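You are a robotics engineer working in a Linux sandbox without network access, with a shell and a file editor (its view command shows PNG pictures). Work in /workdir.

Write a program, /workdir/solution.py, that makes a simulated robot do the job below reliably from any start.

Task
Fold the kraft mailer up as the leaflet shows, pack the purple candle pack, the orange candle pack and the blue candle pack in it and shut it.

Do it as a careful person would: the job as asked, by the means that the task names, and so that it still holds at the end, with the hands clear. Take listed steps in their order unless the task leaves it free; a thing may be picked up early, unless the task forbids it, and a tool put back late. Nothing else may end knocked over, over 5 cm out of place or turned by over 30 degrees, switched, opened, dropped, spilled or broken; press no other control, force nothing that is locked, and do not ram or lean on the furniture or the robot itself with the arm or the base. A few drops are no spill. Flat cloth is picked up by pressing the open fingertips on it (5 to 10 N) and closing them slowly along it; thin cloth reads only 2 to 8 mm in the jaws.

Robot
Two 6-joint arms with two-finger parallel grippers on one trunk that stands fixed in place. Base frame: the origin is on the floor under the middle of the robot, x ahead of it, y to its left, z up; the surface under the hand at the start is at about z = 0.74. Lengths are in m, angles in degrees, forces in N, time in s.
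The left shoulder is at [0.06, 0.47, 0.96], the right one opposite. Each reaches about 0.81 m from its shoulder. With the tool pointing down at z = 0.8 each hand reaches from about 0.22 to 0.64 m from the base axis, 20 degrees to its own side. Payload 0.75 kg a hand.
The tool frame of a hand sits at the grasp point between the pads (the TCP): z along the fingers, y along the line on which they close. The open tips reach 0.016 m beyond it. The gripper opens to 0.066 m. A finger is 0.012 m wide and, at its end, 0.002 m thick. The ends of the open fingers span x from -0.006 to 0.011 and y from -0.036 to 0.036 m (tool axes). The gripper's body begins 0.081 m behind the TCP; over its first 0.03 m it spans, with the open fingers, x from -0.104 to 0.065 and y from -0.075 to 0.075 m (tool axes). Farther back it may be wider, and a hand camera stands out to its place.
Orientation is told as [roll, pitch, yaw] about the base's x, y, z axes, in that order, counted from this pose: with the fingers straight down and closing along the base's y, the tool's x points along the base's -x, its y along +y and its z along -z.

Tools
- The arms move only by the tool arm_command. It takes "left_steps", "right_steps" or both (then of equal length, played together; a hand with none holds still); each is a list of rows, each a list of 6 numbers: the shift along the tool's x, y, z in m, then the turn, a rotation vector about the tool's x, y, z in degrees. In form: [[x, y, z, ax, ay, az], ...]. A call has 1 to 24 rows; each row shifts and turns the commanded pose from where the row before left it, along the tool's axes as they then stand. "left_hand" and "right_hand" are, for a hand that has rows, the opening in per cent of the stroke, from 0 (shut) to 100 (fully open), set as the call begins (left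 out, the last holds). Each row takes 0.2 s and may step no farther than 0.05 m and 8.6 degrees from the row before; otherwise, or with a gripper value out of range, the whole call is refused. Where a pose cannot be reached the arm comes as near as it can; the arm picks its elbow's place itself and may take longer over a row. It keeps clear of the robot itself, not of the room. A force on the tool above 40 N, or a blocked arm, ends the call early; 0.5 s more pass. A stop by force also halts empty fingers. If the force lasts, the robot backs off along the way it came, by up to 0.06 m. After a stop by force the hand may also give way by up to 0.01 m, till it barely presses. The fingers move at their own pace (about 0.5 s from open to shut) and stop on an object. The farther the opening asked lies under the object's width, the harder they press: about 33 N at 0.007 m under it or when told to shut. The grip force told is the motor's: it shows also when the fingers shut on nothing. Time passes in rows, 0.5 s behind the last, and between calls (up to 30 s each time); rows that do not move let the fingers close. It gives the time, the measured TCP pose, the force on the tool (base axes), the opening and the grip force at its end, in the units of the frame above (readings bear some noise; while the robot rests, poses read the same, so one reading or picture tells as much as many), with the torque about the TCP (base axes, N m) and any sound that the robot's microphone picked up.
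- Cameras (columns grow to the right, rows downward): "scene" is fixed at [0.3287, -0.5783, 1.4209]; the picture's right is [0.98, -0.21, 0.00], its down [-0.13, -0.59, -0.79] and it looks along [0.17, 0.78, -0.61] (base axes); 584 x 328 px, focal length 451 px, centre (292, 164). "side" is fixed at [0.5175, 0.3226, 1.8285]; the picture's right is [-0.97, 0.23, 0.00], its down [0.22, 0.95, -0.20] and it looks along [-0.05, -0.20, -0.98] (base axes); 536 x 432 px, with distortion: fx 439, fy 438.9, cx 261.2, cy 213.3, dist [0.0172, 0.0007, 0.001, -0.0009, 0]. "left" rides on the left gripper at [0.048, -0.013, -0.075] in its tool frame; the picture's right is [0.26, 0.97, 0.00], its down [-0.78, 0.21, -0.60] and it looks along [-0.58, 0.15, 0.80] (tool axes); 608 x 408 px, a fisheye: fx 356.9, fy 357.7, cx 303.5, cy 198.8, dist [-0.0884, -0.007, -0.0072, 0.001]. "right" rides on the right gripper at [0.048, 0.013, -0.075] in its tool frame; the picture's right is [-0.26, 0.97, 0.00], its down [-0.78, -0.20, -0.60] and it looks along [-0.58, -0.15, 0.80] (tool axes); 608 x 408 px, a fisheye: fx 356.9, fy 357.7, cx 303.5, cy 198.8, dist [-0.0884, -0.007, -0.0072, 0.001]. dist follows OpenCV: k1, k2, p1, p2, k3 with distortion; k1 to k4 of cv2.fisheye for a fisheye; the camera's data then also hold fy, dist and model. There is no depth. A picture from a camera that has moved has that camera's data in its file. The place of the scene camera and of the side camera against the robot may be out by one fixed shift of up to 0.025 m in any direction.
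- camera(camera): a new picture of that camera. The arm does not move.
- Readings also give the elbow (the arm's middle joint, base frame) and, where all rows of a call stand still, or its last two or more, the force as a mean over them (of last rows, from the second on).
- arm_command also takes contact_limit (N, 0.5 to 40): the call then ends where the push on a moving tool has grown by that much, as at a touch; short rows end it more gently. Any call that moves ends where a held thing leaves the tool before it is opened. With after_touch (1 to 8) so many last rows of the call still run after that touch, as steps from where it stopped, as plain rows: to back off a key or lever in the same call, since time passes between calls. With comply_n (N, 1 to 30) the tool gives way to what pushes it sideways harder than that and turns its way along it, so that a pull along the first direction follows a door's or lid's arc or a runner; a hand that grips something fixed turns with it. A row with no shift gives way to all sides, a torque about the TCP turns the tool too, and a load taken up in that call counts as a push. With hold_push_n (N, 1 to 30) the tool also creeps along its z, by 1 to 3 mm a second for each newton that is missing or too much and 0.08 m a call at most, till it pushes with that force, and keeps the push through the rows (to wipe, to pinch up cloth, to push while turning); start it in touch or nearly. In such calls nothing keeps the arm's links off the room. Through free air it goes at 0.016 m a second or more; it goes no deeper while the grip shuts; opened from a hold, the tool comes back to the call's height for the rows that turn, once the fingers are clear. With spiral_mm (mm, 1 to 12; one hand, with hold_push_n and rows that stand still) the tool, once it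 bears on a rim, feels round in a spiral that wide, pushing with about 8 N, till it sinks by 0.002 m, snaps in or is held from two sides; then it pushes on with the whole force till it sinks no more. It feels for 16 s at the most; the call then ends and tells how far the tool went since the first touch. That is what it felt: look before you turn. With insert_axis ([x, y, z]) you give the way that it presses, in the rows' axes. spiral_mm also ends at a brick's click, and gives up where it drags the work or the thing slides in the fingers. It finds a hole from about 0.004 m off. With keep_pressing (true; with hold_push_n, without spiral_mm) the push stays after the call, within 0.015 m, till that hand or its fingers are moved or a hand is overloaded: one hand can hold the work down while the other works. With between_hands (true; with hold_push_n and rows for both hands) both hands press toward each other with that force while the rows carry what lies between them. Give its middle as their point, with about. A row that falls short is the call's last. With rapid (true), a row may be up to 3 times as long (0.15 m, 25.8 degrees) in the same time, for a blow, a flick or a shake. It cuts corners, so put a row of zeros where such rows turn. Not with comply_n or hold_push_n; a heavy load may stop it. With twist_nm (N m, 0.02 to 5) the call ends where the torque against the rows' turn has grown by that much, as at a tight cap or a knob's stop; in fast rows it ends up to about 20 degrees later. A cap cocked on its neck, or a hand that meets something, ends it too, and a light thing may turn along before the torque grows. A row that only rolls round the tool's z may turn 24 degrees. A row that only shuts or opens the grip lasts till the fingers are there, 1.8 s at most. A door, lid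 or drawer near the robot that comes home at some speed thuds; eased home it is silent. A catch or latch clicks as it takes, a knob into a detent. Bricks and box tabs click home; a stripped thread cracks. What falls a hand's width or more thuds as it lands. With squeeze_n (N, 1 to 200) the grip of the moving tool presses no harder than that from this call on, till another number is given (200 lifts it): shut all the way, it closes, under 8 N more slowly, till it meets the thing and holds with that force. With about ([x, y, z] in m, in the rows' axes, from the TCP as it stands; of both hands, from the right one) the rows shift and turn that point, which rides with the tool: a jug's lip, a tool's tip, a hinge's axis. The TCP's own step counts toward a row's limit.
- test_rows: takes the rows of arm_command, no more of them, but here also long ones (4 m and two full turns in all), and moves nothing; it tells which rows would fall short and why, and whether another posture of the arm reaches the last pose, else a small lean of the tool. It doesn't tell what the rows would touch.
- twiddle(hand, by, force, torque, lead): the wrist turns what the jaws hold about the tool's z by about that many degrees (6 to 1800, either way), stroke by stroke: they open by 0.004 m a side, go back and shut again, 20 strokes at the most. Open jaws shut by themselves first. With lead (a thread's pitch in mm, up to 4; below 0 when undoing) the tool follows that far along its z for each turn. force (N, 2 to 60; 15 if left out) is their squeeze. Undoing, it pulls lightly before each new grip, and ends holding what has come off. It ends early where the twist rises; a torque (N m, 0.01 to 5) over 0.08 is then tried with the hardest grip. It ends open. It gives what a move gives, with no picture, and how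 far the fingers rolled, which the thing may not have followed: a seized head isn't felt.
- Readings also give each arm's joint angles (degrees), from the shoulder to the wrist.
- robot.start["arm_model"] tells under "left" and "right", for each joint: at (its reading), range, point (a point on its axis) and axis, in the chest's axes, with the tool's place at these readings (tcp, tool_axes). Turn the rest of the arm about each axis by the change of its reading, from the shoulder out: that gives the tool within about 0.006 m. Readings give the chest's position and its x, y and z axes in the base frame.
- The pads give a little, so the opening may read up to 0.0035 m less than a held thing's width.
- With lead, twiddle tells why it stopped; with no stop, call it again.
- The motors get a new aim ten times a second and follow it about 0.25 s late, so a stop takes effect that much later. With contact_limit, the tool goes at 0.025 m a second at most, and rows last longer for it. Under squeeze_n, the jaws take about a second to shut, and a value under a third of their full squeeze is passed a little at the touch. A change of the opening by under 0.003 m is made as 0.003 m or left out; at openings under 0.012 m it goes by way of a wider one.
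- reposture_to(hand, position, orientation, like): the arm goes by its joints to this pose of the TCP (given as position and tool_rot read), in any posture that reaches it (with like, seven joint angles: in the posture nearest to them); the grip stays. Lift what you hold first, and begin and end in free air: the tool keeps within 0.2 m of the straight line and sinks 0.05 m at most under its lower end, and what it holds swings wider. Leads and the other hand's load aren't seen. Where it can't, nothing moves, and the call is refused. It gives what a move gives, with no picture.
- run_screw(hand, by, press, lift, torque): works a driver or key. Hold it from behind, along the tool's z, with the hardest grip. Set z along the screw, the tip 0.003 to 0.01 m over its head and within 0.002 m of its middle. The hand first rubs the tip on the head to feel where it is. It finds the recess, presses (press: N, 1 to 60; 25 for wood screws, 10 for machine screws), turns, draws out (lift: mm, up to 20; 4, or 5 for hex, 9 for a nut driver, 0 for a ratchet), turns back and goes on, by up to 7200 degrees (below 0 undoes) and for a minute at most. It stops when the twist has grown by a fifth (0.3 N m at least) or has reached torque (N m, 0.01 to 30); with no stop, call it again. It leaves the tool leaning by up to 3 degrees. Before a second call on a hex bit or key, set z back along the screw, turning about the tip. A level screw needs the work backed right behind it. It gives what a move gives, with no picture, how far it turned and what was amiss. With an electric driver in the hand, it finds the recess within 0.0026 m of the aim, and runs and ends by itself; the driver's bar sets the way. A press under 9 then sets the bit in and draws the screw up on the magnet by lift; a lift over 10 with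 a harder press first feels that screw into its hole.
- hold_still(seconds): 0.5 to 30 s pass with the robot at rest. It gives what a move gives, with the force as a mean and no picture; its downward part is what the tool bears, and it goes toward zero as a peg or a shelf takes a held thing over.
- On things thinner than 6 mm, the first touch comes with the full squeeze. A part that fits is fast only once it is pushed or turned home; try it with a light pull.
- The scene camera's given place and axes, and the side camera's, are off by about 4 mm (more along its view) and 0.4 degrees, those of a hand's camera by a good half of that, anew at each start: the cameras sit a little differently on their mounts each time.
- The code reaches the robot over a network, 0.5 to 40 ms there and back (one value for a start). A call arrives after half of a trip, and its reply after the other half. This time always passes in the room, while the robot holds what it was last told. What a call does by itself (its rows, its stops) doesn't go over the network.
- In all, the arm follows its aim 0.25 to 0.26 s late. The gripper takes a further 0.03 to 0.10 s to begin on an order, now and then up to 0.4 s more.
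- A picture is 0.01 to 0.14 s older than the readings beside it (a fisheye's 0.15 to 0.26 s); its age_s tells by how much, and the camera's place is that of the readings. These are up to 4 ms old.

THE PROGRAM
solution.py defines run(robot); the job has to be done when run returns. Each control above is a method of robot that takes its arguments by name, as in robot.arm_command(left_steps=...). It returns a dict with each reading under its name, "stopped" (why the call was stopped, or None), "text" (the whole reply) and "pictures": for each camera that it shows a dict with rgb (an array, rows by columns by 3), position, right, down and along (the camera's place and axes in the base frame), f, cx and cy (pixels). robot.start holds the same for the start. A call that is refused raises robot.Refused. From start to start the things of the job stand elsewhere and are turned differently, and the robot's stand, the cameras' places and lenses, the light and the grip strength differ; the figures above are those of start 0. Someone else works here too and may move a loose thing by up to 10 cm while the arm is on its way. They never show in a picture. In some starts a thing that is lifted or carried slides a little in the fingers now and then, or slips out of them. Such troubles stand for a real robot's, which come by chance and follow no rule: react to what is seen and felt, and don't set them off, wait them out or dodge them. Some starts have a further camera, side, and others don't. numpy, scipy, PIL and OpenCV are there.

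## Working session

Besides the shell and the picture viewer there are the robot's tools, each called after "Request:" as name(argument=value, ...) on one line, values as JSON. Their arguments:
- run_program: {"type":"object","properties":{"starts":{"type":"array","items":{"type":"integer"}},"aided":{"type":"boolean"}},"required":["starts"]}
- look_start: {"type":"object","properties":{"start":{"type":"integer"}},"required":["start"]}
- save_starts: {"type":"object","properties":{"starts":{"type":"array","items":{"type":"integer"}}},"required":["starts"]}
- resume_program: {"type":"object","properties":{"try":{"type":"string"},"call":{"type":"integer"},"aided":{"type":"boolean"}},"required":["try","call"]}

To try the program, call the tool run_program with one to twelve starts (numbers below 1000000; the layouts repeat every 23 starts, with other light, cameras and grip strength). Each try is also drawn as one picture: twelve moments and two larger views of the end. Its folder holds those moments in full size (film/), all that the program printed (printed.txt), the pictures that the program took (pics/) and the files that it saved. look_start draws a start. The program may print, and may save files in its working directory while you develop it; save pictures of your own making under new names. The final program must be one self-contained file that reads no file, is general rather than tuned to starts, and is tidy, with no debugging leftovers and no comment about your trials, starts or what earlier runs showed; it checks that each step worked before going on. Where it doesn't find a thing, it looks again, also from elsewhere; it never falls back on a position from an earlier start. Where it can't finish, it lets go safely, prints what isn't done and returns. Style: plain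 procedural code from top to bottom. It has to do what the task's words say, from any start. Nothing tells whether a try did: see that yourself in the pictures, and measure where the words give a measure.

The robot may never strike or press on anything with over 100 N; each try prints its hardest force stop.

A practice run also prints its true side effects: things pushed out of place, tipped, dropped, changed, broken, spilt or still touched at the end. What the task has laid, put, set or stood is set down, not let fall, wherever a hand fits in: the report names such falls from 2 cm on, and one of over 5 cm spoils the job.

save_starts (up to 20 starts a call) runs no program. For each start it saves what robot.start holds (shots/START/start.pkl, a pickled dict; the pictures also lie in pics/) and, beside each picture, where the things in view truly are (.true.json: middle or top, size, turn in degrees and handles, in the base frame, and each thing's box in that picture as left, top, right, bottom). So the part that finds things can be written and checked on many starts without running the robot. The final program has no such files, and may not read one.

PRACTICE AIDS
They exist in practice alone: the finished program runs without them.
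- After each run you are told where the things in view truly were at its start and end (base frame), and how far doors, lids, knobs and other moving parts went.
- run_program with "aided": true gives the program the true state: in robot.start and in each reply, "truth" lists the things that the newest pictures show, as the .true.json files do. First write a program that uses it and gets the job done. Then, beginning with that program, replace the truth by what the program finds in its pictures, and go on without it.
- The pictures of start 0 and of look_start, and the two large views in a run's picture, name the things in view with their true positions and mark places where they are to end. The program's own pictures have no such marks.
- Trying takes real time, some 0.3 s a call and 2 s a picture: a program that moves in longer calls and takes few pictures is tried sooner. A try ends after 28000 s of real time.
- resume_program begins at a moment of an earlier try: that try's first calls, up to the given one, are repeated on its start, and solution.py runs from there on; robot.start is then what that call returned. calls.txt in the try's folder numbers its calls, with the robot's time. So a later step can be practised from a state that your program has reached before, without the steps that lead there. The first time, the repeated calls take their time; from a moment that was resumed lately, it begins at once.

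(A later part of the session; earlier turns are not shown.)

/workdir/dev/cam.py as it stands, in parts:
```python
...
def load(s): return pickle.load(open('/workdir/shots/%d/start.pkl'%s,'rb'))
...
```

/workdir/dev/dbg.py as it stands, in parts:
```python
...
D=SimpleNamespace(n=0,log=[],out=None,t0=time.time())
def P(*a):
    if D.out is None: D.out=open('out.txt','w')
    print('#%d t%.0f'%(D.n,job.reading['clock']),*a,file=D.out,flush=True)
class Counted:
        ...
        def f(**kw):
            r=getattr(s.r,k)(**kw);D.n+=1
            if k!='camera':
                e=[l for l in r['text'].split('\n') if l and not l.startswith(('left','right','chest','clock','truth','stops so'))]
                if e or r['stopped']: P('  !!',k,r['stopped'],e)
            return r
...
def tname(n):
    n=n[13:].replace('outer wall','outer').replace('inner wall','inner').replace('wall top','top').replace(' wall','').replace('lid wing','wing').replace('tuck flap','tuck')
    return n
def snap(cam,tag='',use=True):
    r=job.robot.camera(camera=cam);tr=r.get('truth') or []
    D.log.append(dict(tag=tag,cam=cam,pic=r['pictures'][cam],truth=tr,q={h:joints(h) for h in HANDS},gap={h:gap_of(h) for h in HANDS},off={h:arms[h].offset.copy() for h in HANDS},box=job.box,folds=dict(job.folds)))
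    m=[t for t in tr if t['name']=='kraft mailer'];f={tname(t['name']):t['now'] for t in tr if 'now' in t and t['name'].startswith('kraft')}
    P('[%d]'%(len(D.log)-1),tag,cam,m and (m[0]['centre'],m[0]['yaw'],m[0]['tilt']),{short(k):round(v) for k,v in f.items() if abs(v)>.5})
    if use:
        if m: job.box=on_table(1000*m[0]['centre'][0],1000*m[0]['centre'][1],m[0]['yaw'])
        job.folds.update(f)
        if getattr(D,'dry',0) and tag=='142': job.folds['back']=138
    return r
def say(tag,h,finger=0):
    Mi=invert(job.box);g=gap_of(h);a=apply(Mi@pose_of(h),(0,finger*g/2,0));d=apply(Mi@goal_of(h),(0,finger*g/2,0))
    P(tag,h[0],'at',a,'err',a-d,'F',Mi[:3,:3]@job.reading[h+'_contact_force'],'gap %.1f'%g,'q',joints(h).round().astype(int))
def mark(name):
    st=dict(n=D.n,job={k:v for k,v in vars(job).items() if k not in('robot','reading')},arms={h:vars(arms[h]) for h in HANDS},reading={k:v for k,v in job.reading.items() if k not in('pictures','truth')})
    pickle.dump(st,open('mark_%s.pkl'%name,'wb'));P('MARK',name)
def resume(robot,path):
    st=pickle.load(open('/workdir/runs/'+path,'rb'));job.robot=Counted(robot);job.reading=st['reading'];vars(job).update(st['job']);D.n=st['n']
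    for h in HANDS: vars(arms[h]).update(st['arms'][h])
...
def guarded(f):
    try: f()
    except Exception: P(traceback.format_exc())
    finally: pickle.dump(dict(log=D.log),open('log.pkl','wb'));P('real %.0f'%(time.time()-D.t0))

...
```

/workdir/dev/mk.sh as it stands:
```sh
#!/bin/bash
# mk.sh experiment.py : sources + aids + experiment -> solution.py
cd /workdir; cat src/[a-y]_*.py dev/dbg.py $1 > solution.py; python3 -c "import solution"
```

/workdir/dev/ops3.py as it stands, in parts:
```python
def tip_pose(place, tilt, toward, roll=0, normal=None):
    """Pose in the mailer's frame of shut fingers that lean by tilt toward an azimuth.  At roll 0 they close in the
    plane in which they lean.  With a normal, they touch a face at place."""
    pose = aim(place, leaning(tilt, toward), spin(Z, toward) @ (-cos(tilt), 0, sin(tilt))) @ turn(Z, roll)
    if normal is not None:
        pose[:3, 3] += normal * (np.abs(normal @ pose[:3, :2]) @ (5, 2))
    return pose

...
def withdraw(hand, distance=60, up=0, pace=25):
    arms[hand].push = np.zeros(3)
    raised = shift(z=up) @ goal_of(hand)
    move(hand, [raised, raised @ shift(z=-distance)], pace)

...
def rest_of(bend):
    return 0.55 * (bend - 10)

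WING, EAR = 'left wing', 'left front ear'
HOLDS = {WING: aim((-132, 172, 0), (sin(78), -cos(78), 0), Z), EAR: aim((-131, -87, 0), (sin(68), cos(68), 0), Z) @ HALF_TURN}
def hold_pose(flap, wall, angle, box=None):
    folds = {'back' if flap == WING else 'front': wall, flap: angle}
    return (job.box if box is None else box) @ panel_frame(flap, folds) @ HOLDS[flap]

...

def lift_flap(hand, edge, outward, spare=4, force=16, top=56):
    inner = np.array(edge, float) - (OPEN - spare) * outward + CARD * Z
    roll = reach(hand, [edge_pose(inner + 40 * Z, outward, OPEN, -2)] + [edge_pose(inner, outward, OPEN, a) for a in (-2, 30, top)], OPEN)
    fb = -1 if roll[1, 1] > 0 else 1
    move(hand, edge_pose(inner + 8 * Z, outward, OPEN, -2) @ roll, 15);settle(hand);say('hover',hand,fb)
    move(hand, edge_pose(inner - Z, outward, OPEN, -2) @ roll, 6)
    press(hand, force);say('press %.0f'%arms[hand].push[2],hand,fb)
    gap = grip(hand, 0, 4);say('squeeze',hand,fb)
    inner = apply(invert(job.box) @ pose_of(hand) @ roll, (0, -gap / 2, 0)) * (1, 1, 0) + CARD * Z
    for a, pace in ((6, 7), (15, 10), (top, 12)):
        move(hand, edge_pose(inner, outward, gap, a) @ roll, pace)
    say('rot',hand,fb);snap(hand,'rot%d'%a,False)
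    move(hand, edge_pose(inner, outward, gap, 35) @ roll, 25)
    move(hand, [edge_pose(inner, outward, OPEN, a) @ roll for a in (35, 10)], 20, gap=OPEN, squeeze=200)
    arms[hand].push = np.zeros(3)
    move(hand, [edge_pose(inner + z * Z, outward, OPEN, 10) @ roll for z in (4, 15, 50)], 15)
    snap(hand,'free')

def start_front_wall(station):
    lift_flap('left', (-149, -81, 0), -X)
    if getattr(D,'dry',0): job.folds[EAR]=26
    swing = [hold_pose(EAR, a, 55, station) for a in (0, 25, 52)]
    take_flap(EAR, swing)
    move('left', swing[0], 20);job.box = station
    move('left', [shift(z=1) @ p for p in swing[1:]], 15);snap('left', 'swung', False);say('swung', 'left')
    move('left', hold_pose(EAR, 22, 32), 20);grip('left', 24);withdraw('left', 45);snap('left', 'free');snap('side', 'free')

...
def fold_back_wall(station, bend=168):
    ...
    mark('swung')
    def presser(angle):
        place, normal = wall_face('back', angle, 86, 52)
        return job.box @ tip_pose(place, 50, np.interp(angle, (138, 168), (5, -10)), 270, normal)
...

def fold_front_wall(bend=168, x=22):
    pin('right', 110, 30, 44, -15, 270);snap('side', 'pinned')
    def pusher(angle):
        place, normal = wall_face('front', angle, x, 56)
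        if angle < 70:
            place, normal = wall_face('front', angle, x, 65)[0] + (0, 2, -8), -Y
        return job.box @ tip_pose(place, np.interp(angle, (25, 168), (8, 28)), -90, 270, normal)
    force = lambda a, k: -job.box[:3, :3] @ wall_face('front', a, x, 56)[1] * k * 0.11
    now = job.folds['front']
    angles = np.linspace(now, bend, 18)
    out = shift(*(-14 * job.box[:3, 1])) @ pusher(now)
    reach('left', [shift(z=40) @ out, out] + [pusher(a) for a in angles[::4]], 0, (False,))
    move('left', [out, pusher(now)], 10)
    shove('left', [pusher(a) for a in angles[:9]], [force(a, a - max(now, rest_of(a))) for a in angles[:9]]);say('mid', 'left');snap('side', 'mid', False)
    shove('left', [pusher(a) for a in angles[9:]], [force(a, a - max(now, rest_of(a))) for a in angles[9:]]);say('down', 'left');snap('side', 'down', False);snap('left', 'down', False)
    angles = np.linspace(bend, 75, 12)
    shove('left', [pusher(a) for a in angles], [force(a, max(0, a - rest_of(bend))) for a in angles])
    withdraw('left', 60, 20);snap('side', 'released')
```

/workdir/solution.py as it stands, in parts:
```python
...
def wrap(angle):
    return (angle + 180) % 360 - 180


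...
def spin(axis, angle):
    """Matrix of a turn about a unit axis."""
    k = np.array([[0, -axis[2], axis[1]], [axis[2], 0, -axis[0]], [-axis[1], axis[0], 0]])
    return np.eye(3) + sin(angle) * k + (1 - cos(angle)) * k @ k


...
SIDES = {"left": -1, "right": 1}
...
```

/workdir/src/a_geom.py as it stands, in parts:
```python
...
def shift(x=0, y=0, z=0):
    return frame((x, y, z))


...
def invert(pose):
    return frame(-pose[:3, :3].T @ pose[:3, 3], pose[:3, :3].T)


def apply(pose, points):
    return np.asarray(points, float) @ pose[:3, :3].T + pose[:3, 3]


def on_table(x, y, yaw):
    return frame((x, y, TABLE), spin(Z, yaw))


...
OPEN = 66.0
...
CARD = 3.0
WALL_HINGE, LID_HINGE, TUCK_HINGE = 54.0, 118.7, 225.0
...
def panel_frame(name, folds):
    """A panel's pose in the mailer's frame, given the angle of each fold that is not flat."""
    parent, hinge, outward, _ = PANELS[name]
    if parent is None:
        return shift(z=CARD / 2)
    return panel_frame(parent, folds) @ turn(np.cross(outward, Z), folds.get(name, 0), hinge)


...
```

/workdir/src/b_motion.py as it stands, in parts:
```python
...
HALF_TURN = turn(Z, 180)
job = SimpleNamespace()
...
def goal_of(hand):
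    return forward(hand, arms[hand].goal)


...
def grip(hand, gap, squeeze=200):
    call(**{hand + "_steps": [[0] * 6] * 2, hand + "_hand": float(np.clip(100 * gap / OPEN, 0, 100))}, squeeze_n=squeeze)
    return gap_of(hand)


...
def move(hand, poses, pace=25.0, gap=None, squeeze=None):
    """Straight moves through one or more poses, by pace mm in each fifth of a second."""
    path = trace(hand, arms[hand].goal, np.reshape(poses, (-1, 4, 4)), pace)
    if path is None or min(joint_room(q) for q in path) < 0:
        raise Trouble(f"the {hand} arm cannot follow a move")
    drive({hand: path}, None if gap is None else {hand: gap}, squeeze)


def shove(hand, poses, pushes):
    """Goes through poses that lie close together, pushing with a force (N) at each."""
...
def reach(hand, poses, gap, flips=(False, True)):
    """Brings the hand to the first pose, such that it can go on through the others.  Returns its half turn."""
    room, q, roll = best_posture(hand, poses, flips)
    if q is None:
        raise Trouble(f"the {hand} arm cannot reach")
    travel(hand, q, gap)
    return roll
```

View /workdir/m1.png

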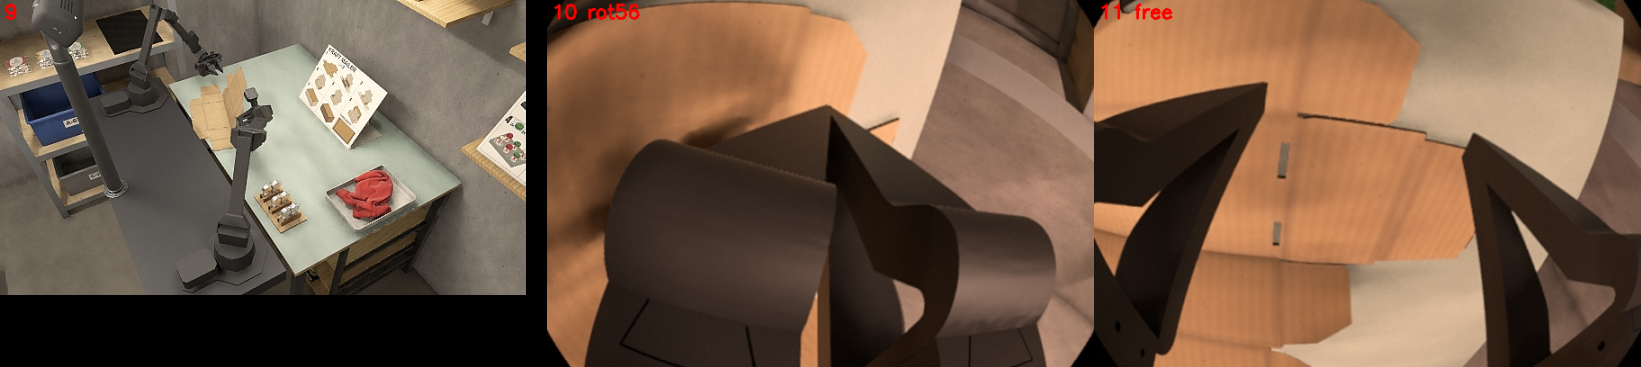

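```bash
cd /workdir && cat dev/vis.py dev/cam.py | head -110; python3 - <<'E'
import pickle
L=pickle.load(open('/workdir/runs/033_start3/log.pkl','rb'))['log']
for i in (0,1,2,3):
    print(i,[(t['name'][13:],t.get('now'),t['centre']) for t in L[i]['truth'] if t['name'].startswith('kraft')])
E
```

```text
from lib import *
from cam import *
from scipy import ndimage as ndi
HALF=[(0,-108.3),(5.5,-109.8),(9.5,-113.6),None,(12,-119),(99,-119),None,(102,-117.7),(127,-115.7),(149,-101.5),(149,-61),(145.5,-57.3),None,(151,-55.3),(169,-55.3),None,(172,-51.7),(239.3,-48),(239.3,-39),None,(239.3,-16),(239.3,16),None,(239.3,39),(239.3,48),(172,51.7),None,(169,55.3),(151,55.3),None,(145.5,57.3),(149,61),(149,101.5),(127,115.7),(108,117.3),None,(110,126.5),(125,138),(137,151),(149,168),(149,199.5),(95,219.5),None,(88,229),(88,266),(84.5,277),(77,283),(70,284.5),(0,284.5)]
TH=.003
def outline(half=None,ds=4):
    half=half or HALF;P=[];N=[]
    for a,b in zip(half,half[1:]):
        if a is None or b is None: continue
        a=np.array(a,float);b=np.array(b,float);L=np.linalg.norm(b-a);t=(b-a)/L;n=max(1,int(L/ds))
        for i in range(n):
            for s in(1,-1):
                P.append((a+(b-a)*(i+.5)/n)*[s,1]);N.append([t[1]*s,-t[0]])
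    return np.c_[np.array(P)/1000,np.zeros(len(P))],np.c_[np.array(N),np.zeros(len(P))]
def campose(p):
    R=np.array([p['right'],p['down'],p['along']]).T;u,_,v=np.linalg.svd(R);return T(p['position'],u@v)
def withpose(p,C):
    q=dict(p);q['position']=C[:3,3];q['right'],q['down'],q['along']=C[:3,:3].T;return q
def feat(rgb):
    f=cv2.GaussianBlur(rgb.astype(np.float32),(0,0),.8)
    return np.log(f[...,0]+6)-.5*np.log(f[...,2]+6)-.5*np.log(f[...,1]+6),f.mean(2)
def step(C,d): return C@T(d[:3],rv(d[3:]))
def pnp(pic,C,half=None,ranges=(45,35,25,16,10,6,4,3,3),dbg=None):
    """C: camera pose in the blank's frame"""
    P0,N=outline(half);k,g=feat(pic['rgb']);H,W=k.shape
    bright=np.percentile(g,80);bad=ndi.binary_dilation(ndi.binary_opening(g<.5*bright,iterations=3),iterations=3).astype(np.float32)
    for rg in ranges:
        P=P0.copy();P[:,2]=np.where(((C[:3,3]-P)*N).sum(1)>0,0,TH)
        q=withpose(pic,C);uv=project(q,P);tn=project(q,P+.001*np.cross([0,0,1],N))-uv
        n=np.c_[tn[:,1],-tn[:,0]];n/=np.linalg.norm(n,axis=1)[:,None];n*=np.sign(((project(q,P+.001*N)-uv)*n).sum(1))[:,None]
        s=np.arange(-rg-4,rg+4.1,.5);X=(uv[:,None]+s[None,:,None]*n[:,None]).astype(np.float32)
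        K=cv2.remap(k,X[...,0],X[...,1],cv2.INTER_LINEAR);B=cv2.remap(bad,X[...,0],X[...,1],cv2.INTER_LINEAR,borderValue=1)
        G=-ndi.gaussian_filter1d(K,2.5,axis=1,order=1)*(ndi.maximum_filter1d(B,7,axis=1)<.1)
        Gw=G*np.exp(-.5*(s/rg)**2);Gw[:,:8]=0;Gw[:,-8:]=0
        j=Gw.argmax(1).clip(1,len(s)-2);i=np.arange(len(j));a,b,c=G[i,j-1],G[i,j],G[i,j+1]
        good=(b>.018)&(b>=a*.97)&(b>=c*.97)&(a>0)&(c>0)&(((P-C[:3,3])@C[:3,2])>.02)
        e=s[j]+.5*np.clip(.5*(a-c)/(a-2*b+c-1e-9),-1,1)
        J=np.stack([((project(withpose(pic,step(C,d)),P)-uv)*n).sum(1)/1e-5 for d in np.eye(6)*1e-5],1)
        J,e=J[good],e[good]
        if len(e)<15: return C,None
        pr=np.diag(1/np.array([.02]*3+[.1]*3)**2)*(max(1,rg/3)**2*4 if rg>5 else .3)
        d=np.zeros(6)
        for it in range(8):
            r=e-J@d;w=1/(1+(r/max(.6,rg/5))**2);A=(J.T*w)@J+pr;d=np.linalg.solve(A,(J.T*w)@e)
        C=step(C,d)
    if dbg is not None:
        im=pic['rgb'].copy()
        for u,gd in zip(uv,good):
            if 0<=u[0]<W and 0<=u[1]<H: im[int(u[1]+.5)%H,int(u[0]+.5)%W]=(0,0,255) if gd else (255,0,0)
        dbg.append(im)
    vis=(B[:,len(s)//2]<.1).sum()
    return C,dict(n=int((abs(r)<1.5).sum()),vis=int(vis),rms=float(np.sqrt((w*r*r).sum()/w.sum())),cov=np.linalg.inv(A))
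def montage(ims,f,cols=3,scale=1):
    ims=[cv2.resize(i,None,fx=scale,fy=scale,interpolation=cv2.INTER_AREA if scale<1 else cv2.INTER_CUBIC) for i in ims]
    h=max(i.shape[0] for i in ims);w=max(i.shape[1] for i in ims);rows=-(-len(ims)//cols)
    W=np.zeros((h*rows,w*cols,3),np.uint8)
    for k,i in enumerate(ims): W[h*(k//cols):h*(k//cols)+i.shape[0],w*(k%cols):w*(k%cols)+i.shape[1]]=i
    cv2.imwrite(f,W[...,::-1])
import numpy as np, cv2, json, pickle, glob
def project(pic,P):
    P=np.asarray(P,float)
    d=P-np.array(pic['position'])
    R=np.array([pic['right'],pic['down'],pic['along']])
    c=d@R.T
    x,y=c[...,0]/c[...,2],c[...,1]/c[...,2]
    k=pic.get('dist');m=pic.get('model')
    if m=='fisheye':
        r=np.hypot(c[...,0],c[...,1])+1e-12;t=np.arctan2(r,c[...,2])
        td=t*(1+k[0]*t**2+k[1]*t**4+k[2]*t**6+k[3]*t**8)
        x,y=c[...,0]/r*td,c[...,1]/r*td
    elif k is not None:
        r2=x*x+y*y;g=1+k[0]*r2+k[1]*r2**2+k[4]*r2**3
        x,y=x*g+2*k[2]*x*y+k[3]*(r2+2*x*x),y*g+k[2]*(r2+2*y*y)+2*k[3]*x*y
    return np.stack([pic['f']*x+pic['cx'],pic.get('fy',pic['f'])*y+pic['cy']],-1)
def ray(pic,uv):
    uv=np.asarray(uv,float).reshape(-1,1,2)
    K=np.array([[pic['f'],0,pic['cx']],[0,pic.get('fy',pic['f']),pic['cy']],[0,0,1]])
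    k=pic.get('dist')
    if pic.get('model')=='fisheye': n=cv2.fisheye.undistortPoints(uv,K,np.array(k))
    else: n=cv2.undistortPoints(uv,K,np.array(k if k is not None else [0.]*5))
    n=n.reshape(-1,2)
    R=np.array([pic['right'],pic['down'],pic['along']])
    d=np.c_[n,np.ones(len(n))]@R
    return d/np.linalg.norm(d,axis=1)[:,None]
def tri(obs):
    A=np.zeros((3,3));b=np.zeros(3)
    for pic,uv in obs:
        d=ray(pic,uv)[0];M=np.eye(3)-np.outer(d,d);A+=M;b+=M@np.array(pic['position'])
    return np.linalg.solve(A,b)
def load(s): return pickle.load(open('/workdir/shots/%d/start.pkl'%s,'rb'))
def truth(s):
    th={}
    for f in glob.glob('/workdir/shots/%d/pics/*.true.json'%s):
        for t in json.load(open(f))['things']:
            k=t['name']
            if k=='candle pack': k+=str(t['centre'])
            th[k]=t
    return th
def loadpic(f):
    p=json.load(open(f[:-4]+'.json')); p['rgb']=cv2.imread(f)[...,::-1].copy(); return p
def rect(pic,c,yaw,x0,x1,y0,y1,res,z=0.743):
    X,Y=np.meshgrid(np.arange(x0,x1,res),np.arange(y1,y0,-res))
    a=np.radians(yaw)
    P=np.stack([c[0]+X*np.cos(a)-Y*np.sin(a),c[1]+X*np.sin(a)+Y*np.cos(a),0*X+z],-1)
    uv=project(pic,P).astype(np.float32)
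    return cv2.remap(pic['rgb'],uv[...,0],uv[...,1],cv2.INTER_CUBIC)Traceback (most recent call last):
  File "<stdin>", line 4, in <module>
KeyError: 'centre'
```

```bash
cd /workdir && python3 - <<'E'
import pickle
L=pickle.load(open('/workdir/runs/033_start3/log.pkl','rb'))['log']
for i in (0,1,2,3):
    print(i,len(L[i]['truth']),[(t['name'][13:],t.get('now')) for t in L[i]['truth'] if t['name'].startswith('kraft')])
print([t for t in L[3]['truth'] if 'back wall' in t['name']])
E
cat runs/033_start3/calls.txt | sed -n 50,66p | cut -c1-200; ls runs/033_start3/pics | head
```

```text
0 16 [('', None), ('inside', None), ('left lid wing', -0.6), ('right outer wall', 0.7), ('right back ear', 0.4), ('right front ear', 1.4), ('right wall top', 0.0), ('left back ear', 0.1), ('right lid wing', 0.5), ('back wall', 102.0), ('front wall', 0.1), ('left wall top', 0.0), ('left outer wall', 0.0)]
1 16 [('', None), ('inside', None), ('left lid wing', 0.7), ('right lid wing', -1.2), ('left wall top', 0.0), ('left outer wall', 0.0), ('left back ear', 0.1), ('left inner wall', 0.0), ('left front ear', 0.4), ('right back ear', 0.1), ('right wall top', 0.0), ('right outer wall', -0.0), ('right inner wall', 0.0)]
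2 16 [('', None), ('left lid wing', 0.7), ('right lid wing', -1.2), ('left wall top', 0.0), ('left outer wall', 0.0), ('left back ear', 0.1), ('left inner wall', 0.0), ('left front ear', 0.4), ('right back ear', 0.1), ('right wall top', 0.0), ('right outer wall', -0.0), ('right inner wall', 0.0), ('right front ear', 1.3)]
3 16 [('', None), ('inside', None), ('right back ear', 1.3), ('right lid wing', 0.9), ('left wall top', 0.1), ('left inner wall', 0.1), ('right outer wall', 0.0), ('left outer wall', 0.0), ('back wall', 87.7), ('right wall top', 0.0), ('left lid wing', 16.5), ('left back ear', -1.2), ('left front ear', 0.4)]
[{'name': 'kraft mailer back wall', 'centre': [0.391, 0.237, 0.774], 'moves': 'turns', 'axis': [-0.21, -0.98, 0.0], 'pivot': [0.39, 0.237, 0.742], 'now': 87.7, 'shut_open': [90.0, 0.0]}]
50 71.6 s arm_command
51 76.9 s arm_command
52 76.9 s camera
53 79.0 s arm_command
54 80.9 s arm_command
55 80.9 s camera
56 80.9 s camera
57 83.2 s arm_command
58 85.1 s arm_command
59 86.2 s arm_command
60 87.8 s arm_command
61 88.9 s arm_command
62 88.9 s camera
63 91.0 s arm_command
64 91.0 s camera
65 91.0 s camera
66 93.0 s arm_command
051_left.json
051_left.png
066_side.json
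066_side.png
069_side.json
069_side.png
070_scene.json
070_scene.png
077_side.json
077_side.png
```

```bash
cd /workdir && python3 - <<'E'
import re
s=open('dev/dbg.py').read()
s=s.replace("""    P('[%d]'%(len(D.log)-1),tag,cam""","""    if m:
        Ri=spin(Z,-m[0]['yaw']);ax={tname(t['name']):Ri@t['axis'] for t in tr if 'axis' in t and t['name'].startswith('kraft')};lid=None
        for n,a in ax.items():
            s=SIDES.get(n.split()[0],0)
            if 'back ear' in n: f.setdefault('back',np.degrees(np.arctan2(-s*a[2],-s*a[1])))
            if 'front ear' in n: f.setdefault('front',np.degrees(np.arctan2(s*a[2],-s*a[1])))
            if 'wing' in n: lid=np.degrees(np.arctan2(-s*a[2],-s*a[1]))
        if lid is not None and 'back' in f: f.setdefault('lid',wrap(lid-f['back']))
    P('[%d]'%(len(D.log)-1),tag,cam""")
s=s.replace("job.folds['back']=138","job.folds.update(back=130,lid=18)")
open('dev/dbg.py','w').write(s)
E
python3 - <<'E'
import pickle,numpy as np,sys
sys.path.insert(0,'/workdir')
from solution import *
L=pickle.load(open('/workdir/runs/033_start3/log.pkl','rb'))['log']
for i in (0,1,3,4,8):
    tr=L[i]['truth'];m=[t for t in tr if t['name']=='kraft mailer'][0];Ri=spin(Z,-m['yaw'])
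    print(i,[(t['name'][13:],(Ri@t['axis']).round(2).tolist()) for t in tr if 'axis' in t and ('ear' in t['name'] or 'wing' in t['name'])])
E
```

```text
0 [('left lid wing', [0.01, -0.34, 0.94]), ('right back ear', [-0.0, 0.21, -0.98]), ('right front ear', [-0.01, -1.0, 0.0]), ('left back ear', [0.0, -0.21, 0.98]), ('right lid wing', [-0.01, 0.34, -0.94])]
1 [('left lid wing', [0.0, -0.78, 0.63]), ('right lid wing', [-0.0, 0.78, -0.63]), ('left back ear', [0.01, -0.69, 0.72]), ('left front ear', [-0.01, 1.0, -0.02]), ('right back ear', [-0.01, 0.69, -0.72])]
3 [('right back ear', [-0.0, -0.04, -1.0]), ('right lid wing', [0.0, -0.01, -1.0]), ('left lid wing', [-0.0, 0.01, 1.0]), ('left back ear', [0.0, 0.04, 1.0]), ('left front ear', [0.0, 1.0, -0.02])]
4 [('right back ear', [-0.0, -0.15, -0.99]), ('right lid wing', [0.0, -0.14, -0.99]), ('left front ear', [-0.01, 1.0, -0.02]), ('left back ear', [0.0, 0.15, 0.99]), ('left lid wing', [-0.0, 0.14, 0.99])]
8 [('left lid wing', [0.0, 0.39, 0.92]), ('right lid wing', [-0.0, -0.39, -0.92]), ('left back ear', [0.0, 0.4, 0.92]), ('right back ear', [-0.0, -0.4, -0.92])]
```

```bash
cd /workdir && python3 - <<'E'
s=open('dev/ops3.py').read()
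a=s.index("    def presser(angle):");b=s.index("def fold_front_wall")
s=s[:a]+'''    press_back_wall(station, roll, bend)

def press_back_wall(station, roll, bend):
    def wing_pose(a, b, lid=0):
        return job.box @ panel_frame(WING, {'back': a, 'lid': lid, WING: b}) @ HOLDS[WING] @ roll
    move('left', wing_pose(131, 0, 20), 10);snap('side', '142');say('flat','left')
    def presser(angle):
        lid = panel_frame('lid', {'back': angle, 'lid': np.interp(angle, (131, 168), (20, 13))})
        return job.box @ tip_pose(apply(lid, (78, LID_HINGE + 18, -CARD / 2)), 44, -10, 270, -lid[:3, 2])
    now = 131
    poses = [shift(z=25) @ presser(now) @ shift(z=-40), shift(z=25) @ presser(now), presser(now), presser(bend)]
    reach('right', poses, 0, (False,))
    move('right', poses[1:3], 12)
    shove('right', [presser(now + 1), presser(now + 2), presser(now + 3)], [-3 * Z, -6 * Z, -7 * Z]);say('R2', 'right')
    grip('left', 36);snap('side', 'opened', False);withdraw('left', 40);snap('side', 'handed', False)
    angles = np.linspace(now + 3, bend, 7)
    shove('right', [presser(a) for a in angles], [-7 * Z] * 7);say('R2 down', 'right');snap('side', 'down', False);snap('left', 'down', False)
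    shove('right', [presser(a) for a in angles[::-1]], [-f * Z for f in np.linspace(7, 5, 7)]);say('R2 up', 'right');snap('side', 'up')
    move('left', wing_pose(job.folds['back'], job.folds[WING], job.folds['lid']), 12);P('gap', grip('left', 0))
    withdraw('right', 110, 25)
    job.box = station
    move('left', [wing_pose(a, b, c) for a, b, c in ((120, 5, 8), (100, 12, 4), (rest_of(bend), 15, 0))], 20);snap('side', 'back', False)
    grip('left', 30);withdraw('left', 50);snap('side', 'released')

'''+s[b:]
s=s.replace("def lift_flap(hand, edge, outward, spare=4, force=16, top=56):","def lift_flap(hand, edge, outward, dip=-2, spare=4, force=16, top=56):")
s=s.replace("outward, OPEN, -2)","outward, OPEN, dip)").replace("for a in (-2, 30, top)","for a in (dip, 30, top)")
s=s.replace("""    lift_flap('left', (-149, -81, 0), -X)
    if getattr(D,'dry',0): job.folds[EAR]=26
""","""    for dip in (-3, -1.5, -4.5):
        lift_flap('left', (-149, -81, 0), -X, dip);snap('side')
        if getattr(D,'dry',0): job.folds[EAR]=26
        if job.folds.get(EAR, 0) > 15: break
""")
open('dev/ops3.py','w').write(s)
E
cat > dev/e9.py <<'E'

def run(robot):
    resume(robot,'033_start3/mark_swung.pkl');guarded(go)
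def go():
    S1=on_table(386,245,-95);S2=on_table(398,245,-98)
    here=invert(hold_pose(WING,142,0))@goal_of('left');roll=np.eye(4) if here[1,1]>0 else HALF_TURN
    press_back_wall(on_table(410,235,-95),roll,168);mark('back')
    if getattr(D,'dry',0): job.folds.update(back=87,lid=0)
    start_front_wall(S2);mark('front')
    if getattr(D,'dry',0): job.folds.update(front=23)
    fold_front_wall();mark('walls')
E
dev/mk.sh "dev/ops3.py dev/e9.py" && python3 dev/dry.py | cut -c1-150 | tail -42
```

```text
#58 t82 [0] 142 side [] {}
#58 t82 flat l at [-132.   -35.1   76.2] err [ 0. -0.  0.] F [-1.7  2.6  4.8] gap 1.7 q [ 25  44 128 -71  87  54]
#61 t86 R2 r at [78.  -4.5 61.2] err [-0.  0.  0.] F [-9.5  4.5 -2.7] gap 0.0 q [ 61  56  57  24  26 -33]
#63 t87 [1] opened side [] {}
#65 t88 [2] handed side [] {}
#66 t90 R2 down r at [ 78.  -27.4  19.6] err [-0.  0.  0.] F [-9.5  4.5 -2.7] gap 0.0 q [ 63  59  60  27  19 -35]
#67 t90 [3] down side [] {}
#68 t90 [4] down left [] {}
#69 t92 R2 up r at [78.  -4.5 61.2] err [-0. -0.  0.] F [-9.5  4.5 -2.7] gap 0.0 q [ 61  56  57  24  26 -33]
#70 t92 [5] up side [] {}
#72 t94 gap 0.0
#75 t99 [6] back side [] {}
#78 t101 [7] released side [] {}
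#78 t101 MARK back
#80 t107 hover l at [-87. -81.  11.] err [0. 0. 0.] F [-1.7  2.6  4.8] gap 66.0 q [-19  18 132  -6  29  -9]
#84 t111 press -31 l at [-87. -81.   2.] err [-0. -0. -0.] F [-1.7  2.6  4.8] gap 66.0 q [-19  20 132  -6  28  -8]
#85 t112 squeeze l at [-90.  -81.    1.8] err [-0. -0. -0.] F [-1.7  2.6  4.8] gap 60.0 q [-19  20 132  -6  28  -8]
#88 t118 rot l at [-90. -81.   3.] err [-0. -0. -0.] F [-1.7  2.6  4.8] gap 60.0 q [-49  42 107  37  80 -67]
#89 t118 [8] rot56 left [] {}
#93 t122 [9] free left [] {}
#94 t122 [10]  side [] {}
#97 t128 flap gap 0.0
#101 t133 [11] swung left [] {}
#101 t133 swung l at [-117.7  -54.2   44.2] err [ 0.  0. -0.] F [-1.9  2.5  4.8] gap 0.0 q [  0  32 109 -30  72   4]
#105 t137 [12] free left [] {}
#106 t137 [13] free side [] {}
#106 t137 MARK front
#111 t145 pin r at [110.   30.    5.5] err [ 0.  0. -0.] F [-9.8  3.9 -2.7] gap 0.0 q [ 58  61  60  22  17 -28]
#112 t145 [14] pinned side [] {}
#115 t152 mid l at [ 22.  -59.   57.6] err [0. 0. 0.] F [-1.9  2.5  4.8] gap 0.0 q [-47  13 128  24  28 -59]
#116 t152 [15] mid side [] {}
#117 t155 down l at [22.   0.2 16. ] err [0. 0. 0.] F [-1.9  2.5  4.8] gap 0.0 q [-45  25 125  66  18 -99]
#118 t155 [16] down side [] {}
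#119 t155 [17] down left [] {}
#122 t159 [18] released side [] {}
#122 t159 MARK walls
#122 t159 real 3
```

Request:
resume_program(try="033_start3", call=56, aided=true)

```text
start 3: the program ran to its end; ended at 213 s after 96 calls; force stops 1, the hardest at 53 N; side effects: mailer right side is still touched; picture: runs/034_start3/film.png
truly, at the start (base frame, m): kraft mailer middle [0.362, 0.038, 0.741], turned -51.0 degrees; candle pack middle [0.321, -0.263, 0.787], turned -179.0 degrees; kraft mailer inside top [0.365, 0.041, 0.743], turned -51.0 degrees; candle pack middle [0.322, -0.327, 0.787], turned -179.0 degrees; candle pack middle [0.324, -0.391, 0.787], turned -179.0 degrees; kraft mailer front wall middle [0.295, -0.016, 0.741], turned to 0.0 degrees (shut 90.0, open 0.0); order rack middle [0.322, -0.327, 0.756], turned -179.0 degrees; kraft mailer left front ear middle [0.218, 0.08, 0.741], turned to -0.0 degrees (shut 90.0, open 0.0); kraft mailer right front ear middle [0.374, -0.112, 0.741], turned to -0.0 degrees (shut 90.0, open 0.0); kraft mailer left outer wall middle [0.277, 0.144, 0.741], turned to -0.0 degrees (shut 90.0, open 0.0); red t-shirt middle [0.67, -0.457, 0.767], its own corners (two of the hem, then the upper outer ends) [[0.644, -0.534, 0.745], [0.567, -0.38, 0.745], [0.695, -0.393, 0.745], [0.683, -0.478, 0.745]], the middle of its top edge [0.697, -0.39, 0.746], 19% lying open; kraft mailer right outer wall middle [0.448, -0.067, 0.741], turned to -0.0 degrees (shut 90.0, open 0.0); kraft mailer back wall middle [0.43, 0.093, 0.741], turned to -0.0 degrees (shut 90.0, open 0.0); kraft mailer left wall top middle [0.254, 0.171, 0.741], turned to -0.0 degrees (shut 90.0, open 0.0); plastic tray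 middle [0.65, -0.47, 0.758], turned -90.0 degrees; kraft mailer left back ear middle [0.35, 0.188, 0.741], turned to 0.0 degrees (shut 90.0, open 0.0)
truly, at the end (base frame, m): kraft mailer middle [0.398, 0.237, 0.741], turned -98.0 degrees; candle pack middle [0.321, -0.263, 0.787], turned -179.0 degrees; kraft mailer inside top [0.402, 0.236, 0.743], turned -98.0 degrees; candle pack middle [0.322, -0.327, 0.787], turned -179.0 degrees; candle pack middle [0.324, -0.391, 0.787], turned -179.0 degrees; kraft mailer right back ear middle [0.443, 0.105, 0.771], turned to -4.3 degrees (shut 90.0, open 0.0); kraft mailer right outer wall middle [0.38, 0.102, 0.741], turned to -0.0 degrees (shut 90.0, open 0.0); kraft mailer front wall middle [0.313, 0.248, 0.742], turned to 0.0 degrees (shut 90.0, open 0.0); kraft mailer right wall top middle [0.375, 0.066, 0.742], turned to 0.1 degrees (shut 90.0, open 0.0); kraft mailer right inner wall middle [0.37, 0.031, 0.742], turned to 0.0 degrees (shut 90.0, open 0.0); kraft mailer right lid wing middle [0.461, 0.111, 0.856], turned to 1.4 degrees (shut 90.0, open 0.0); kraft mailer right front ear middle [0.297, 0.125, 0.742], turned to 1.1 degrees (shut 90.0, open 0.0); kraft mailer back wall middle [0.459, 0.228, 0.773], turned to 77.0 degrees (shut 90.0, open 0.0); kraft mailer left front ear middle [0.33, 0.371, 0.741], turned to 0.0 degrees (shut 90.0, open 0.0); kraft mailer lid middle [0.477, 0.226, 0.856], turned to 0.8 degrees (shut 90.0, open 0.0); kraft mailer left outer wall middle [0.416, 0.371, 0.741], turned to 0.0 degrees (shut 90.0, open 0.0)
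truly, parts that move: kraft mailer front wall turns from 90 (shut) to 0 (open) degrees: 0 at the start, -0.2 to 1 on the way, 0 at the end; kraft mailer left front ear turns from 90 (shut) to 0 (open) degrees: -0 at the start, -0.3 to 1.4 on the way, 0 at the end; kraft mailer right front ear turns from 90 (shut) to 0 (open) degrees: -0 at the start, -0 to 1.4 on the way, 1.1 at the end; kraft mailer left outer wall turns from 90 (shut) to 0 (open) degrees: -0 at the start, -0.8 to 2.4 on the way, 0 at the end; kraft mailer right outer wall turns from 90 (shut) to 0 (open) degrees: -0 at the start, -0 to 2.2 on the way, -0 at the end; kraft mailer back wall turns from 90 (shut) to 0 (open) degrees: -0 at the start, -0 to 143.6 on the way, 77 at the end; kraft mailer left wall top turns from 90 (shut) to 0 (open) degrees: -0 at the start, -0 to 0.8 on the way, 0.7 at the end; kraft mailer left back ear turns from 90 (shut) to 0 (open) degrees: 0 at the start, -4.3 to 0.1 on the way, -4.3 at the end
```

```bash
cd /workdir && cat runs/034_start3/out.txt | cut -c1-190
```

```text
#58 t82 [0] 142 side ([0.379, 0.238, 0.749], -93.0, 5) {'Lwi': 1, 'Rwi': -1, 'ba': 140, 'fr': -2, 'li': 10}
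#58 t82 flat l at [-135.7  -37.    78.6] err [ 0.7 -1.   2.5] F [-0.9  2.1  4. ] gap 1.7 q [ 24  44 128 -71  87  53]
#61 t87 R2 r at [82.8 -2.6 53.6] err [ 4.8  1.9 -7.7] F [ 2.3 -0.4  5.8] gap 0.0 q [ 60  56  58  26  26 -37]
#63 t88 [1] opened side ([0.372, 0.238, 0.741], -95.0, 0) {'Lwi': 10, 'Rwi': -1, 'Rbaea': -4, 'Rou': 1, 'Lto': 1, 'Lou': 1, 'Lbaea': -3, 'Lin': 1, 'ba': 136, 'fr': 1}
#65 t89 [2] handed side ([0.372, 0.238, 0.741], -95.0, 0) {'Rwi': -1, 'Rbaea': -4, 'Rou': 1, 'Lwi': 10, 'Lin': 1, 'Lto': 1, 'ba': 137, 'Lou': 1, 'fr': 1}
#66 t91 R2 down r at [75.5 -8.7 45.5] err [-2.5 18.7 25.9] F [ 5.7 -0.6 20.6] gap 0.0 q [ 61  57  61  31  19 -40]
#67 t91 [3] down side ([0.372, 0.243, 0.741], -95.0, 0) {'Rwi': -1, 'Rbaea': -12, 'Lwi': 10, 'Lin': 1, 'Lto': 1, 'ba': 144, 'Rfrea': 1, 'fr': 1}
#68 t91 [4] down left ([0.372, 0.243, 0.741], -95.0, 0) {'Rwi': -1, 'Rbaea': -13, 'Lwi': 10, 'Lin': 1, 'Lto': 1, 'ba': 144, 'Rfrea': 1, 'fr': 1}
#69 t93 R2 up r at [82.4 -7.2 54.9] err [ 4.4 -2.7 -6.3] F [ 1.6 -2.4 -2.4] gap 0.0 q [ 60  56  58  26  27 -36]
#70 t93 [5] up side ([0.367, 0.238, 0.741], -96.0, 0) {'Rbaea': -4, 'Lwi': 10, 'Lin': 1, 'Lto': 1, 'ba': 132, 'Rfrea': 1, 'fr': 1}
#72 t96 gap 2.0
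#75 t101 [6] back side ([0.4, 0.226, 0.748], -100.0, 3) {'Lwi': 19, 'Lbaea': -4, 'Rwi': 2, 'Lto': 1, 'Lou': 2, 'Lin': 1, 'Rbaea': -4, 'li': 1, 'Rou': 1, 'ba': 86}
#78 t103 [7] released side ([0.4, 0.227, 0.741], -100.0, 0) {'Lwi': 16, 'Rwi': 2, 'Lin': 1, 'Lto': 1, 'Lbaea': -4, 'Rbaea': -4, 'Lfrea': 1, 'ba': 81, 'fr': 1, 'li': 2}
#78 t103 MARK back
#83 t114 hover l at [-86.6 -80.6  11.9] err [0.6 0.4 0.9] F [-0.2 -4.4 -0.1] gap 65.7 q [-19  18 131  -6  30  -4]
#86 t117 press -17 l at [-87.  -81.7   1.3] err [ 0.2 -0.7 -0.7] F [ 0.1  0.8 14.8] gap 65.7 q [-19  20 132  -6  28  -4]
#87 t122 squeeze l at [-96.4 -81.3   0.8] err [-4.4 -0.3 -0.9] F [-3.6 -0.1 17.2] gap 56.1 q [-19  20 132  -6  28  -3]
#90 t129 rot l at [-111.9  -89.    16.1] err [  0.2  -7.7 -10.1] F [-4.6 -5.5  3.7] gap 0.0 q [-50  41 111  39  75 -67]
#91 t129 [8] rot56 left ([0.393, 0.24, 0.742], -101.0, 0) {'Rwi': 1, 'Lto': 1, 'Lin': 1, 'Lbaea': -4, 'ba': 79, 'Rbaea': -4, 'Lwi': 16, 'li': 1}
#95 t133 [9] free left ([0.395, 0.236, 0.742], -100.0, 0) {'Lto': 1, 'Rwi': 1, 'Lin': 1, 'Lbaea': -4, 'Lwi': 16, 'Rbaea': -4, 'ba': 79, 'li': 1}
#96 t133 [10]  side ([0.395, 0.236, 0.742], -100.0, 0) {'Lto': 1, 'Rwi': 1, 'Lin': 1, 'Lbaea': -4, 'Lwi': 16, 'Rbaea': -4, 'ba': 79, 'li': 1}
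#101 t139 hover l at [-87.6 -81.6  10.5] err [-0.6 -0.6 -0.5] F [-1.6 -4.8  2. ] gap 66.0 q [-19  17 133  -3  29  -7]
#104 t142 press -18 l at [-87.3 -82.5   0.6] err [-0.1 -1.5 -1.4] F [-1.7  2.3 15.8] gap 65.7 q [-19  19 133  -3  27  -6]
#105 t148 squeeze l at [-87.3 -83.1   0.8] err [ 2.  -2.1 -1.1] F [ 0.   0.5 14.2] gap 61.4 q [-20  19 133  -3  27  -7]
#108 t155 rot l at [-104.4  -91.4   17.9] err [  0.1  -8.3 -10.5] F [-4.9 -3.7  3.9] gap 0.0 q [-51  40 112  39  75 -68]
#109 t155 [11] rot56 left ([0.389, 0.247, 0.741], -100.0, 0) {'Rwi': 1, 'Lin': 1, 'Lbaea': -4, 'ba': 78, 'Rbaea': -4, 'Lwi': 16, 'li': 1}
#113 t160 [12] free left ([0.392, 0.242, 0.742], -99.0, 0) {'Lto': 1, 'Rwi': 1, 'Lin': 1, 'Lbaea': -4, 'Lwi': 16, 'Rbaea': -4, 'ba': 78, 'li': 1}
#114 t160 [13]  side ([0.392, 0.242, 0.742], -99.0, 0) {'Lto': 1, 'Rwi': 1, 'Lin': 1, 'Lbaea': -4, 'Lwi': 16, 'Rbaea': -4, 'ba': 78, 'li': 1}
#119 t165 hover l at [-87.3 -79.6  11.5] err [-0.3  1.4  0.5] F [ 0.9 -3.1  0.7] gap 66.0 q [-16  17 135 -10  28   1]
#121 t168 press -13 l at [-87.7 -79.6   3.2] err [-0.7  1.4  1.2] F [-1.4  1.5 14.3] gap 66.0 q [-16  18 135 -10  26   2]
#122 t173 squeeze l at [-97.9 -79.5   2.4] err [-5.6  1.5  0.8] F [-5.1  1.  13.1] gap 55.4 q [-15  19 135 -10  26   3]
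#125 t180 rot l at [-114.   -85.9   19.5] err [-0.7 -6.4 -6.5] F [-4.  -4.7  3.4] gap 0.0 q [-49  39 114  40  74 -69]
#126 t180 [14] rot56 left ([0.39, 0.245, 0.742], -99.0, 0) {'Rwi': 1, 'Lin': 1, 'Lbaea': -4, 'ba': 77, 'Rbaea': -4, 'Lwi': 16, 'li': 1}
#130 t184 [15] free left ([0.392, 0.242, 0.742], -98.0, 0) {'Lto': 1, 'Rwi': 1, 'Lin': 1, 'Lbaea': -4, 'Lwi': 16, 'Rbaea': -4, 'ba': 77, 'li': 1}
#131 t184 [16]  side ([0.392, 0.242, 0.742], -98.0, 0) {'Lto': 1, 'Rwi': 1, 'Lin': 1, 'Lbaea': -4, 'Lwi': 16, 'Rbaea': -4, 'ba': 77, 'li': 1}
#134 t191 flap gap 0.0
#138 t196 [17] swung left ([0.398, 0.235, 0.742], -98.0, 0) {'Lto': 1, 'Lin': 1, 'Lbaea': -4, 'Rwi': 1, 'Lwi': 16, 'Rbaea': -4, 'ba': 77, 'li': 1}
#138 t196 swung l at [-119.3  -57.3   45.4] err [-1.6 -3.1  1.2] F [ 1.1 -7.6  2.3] gap 0.0 q [  1  31 110 -30  71   4]
#142 t200 [18] free left ([0.398, 0.235, 0.742], -98.0, 0) {'Lto': 1, 'Lin': 1, 'Rwi': 1, 'Lbaea': -4, 'Rbaea': -4, 'Lwi': 16, 'ba': 77, 'li': 1}
#143 t200 [19] free side ([0.398, 0.235, 0.742], -98.0, 0) {'Lto': 1, 'Lin': 1, 'Rwi': 1, 'Lbaea': -4, 'Rbaea': -4, 'Lwi': 16, 'ba': 77, 'li': 1}
#143 t200 MARK front
#147 t206 pin r at [109.6  31.    6.3] err [-0.4  1.   0.9] F [-1.8  2.9 25.9] gap 0.0 q [ 57  59  64  26  15 -33]
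#148 t206 [20] pinned side ([0.398, 0.236, 0.742], -98.0, 0) {'Rbaea': -4, 'Rwi': 1, 'Lto': 1, 'Lin': 1, 'Rfrea': 1, 'ba': 77, 'li': 1}
#152 t211   !! arm_command stopped in row 6 (left hand): the force on the tool passed its limit at 53 N (the readings are from after the stop); the commanded pose is now the measured one ['s
#152 t213 Traceback (most recent call last):
  File "solution.py", line 638, in guarded
    try: f()
         ~^^
  File "solution.py", line 817, in go
    fold_front_wall();mark('walls')
    ~~~~~~~~~~~~~~~^^
  File "solution.py", line 801, in fold_front_wall
    move('left', [out, pusher(now)], 10)
    ~~~~^^^^^^^^^^^^^^^^^^^^^^^^^^^^^^^^
  File "solution.py", line 413, in move
    drive({hand: path}, None if gap is None else {hand: gap}, squeeze)
    ~~~~~^^^^^^^^^^^^^^^^^^^^^^^^^^^^^^^^^^^^^^^^^^^^^^^^^^^^^^^^^^^^^
  File "solution.py", line 381, in drive
    call(**{hand + "_steps": rows[hand][first:first + 24] for hand in rows}, **options)
    ~~~~^^^^^^^^^^^^^^^^^^^^^^^^^^^^^^^^^^^^^^^^^^^^^^^^^^^^^^^^^^^^^^^^^^^^^^^^^^^^^^^
  File "solution.py", line 362, in call
    raise Trouble("the arm was stopped: " + job.reading["stopped"])
<run_path>.Trouble: the arm was stopped: stopped in row 6 (left hand): the force on the tool passed its limit at 53 N (the readings are from after the stop); the commanded pose is now the me

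#152 t213 real 205
```

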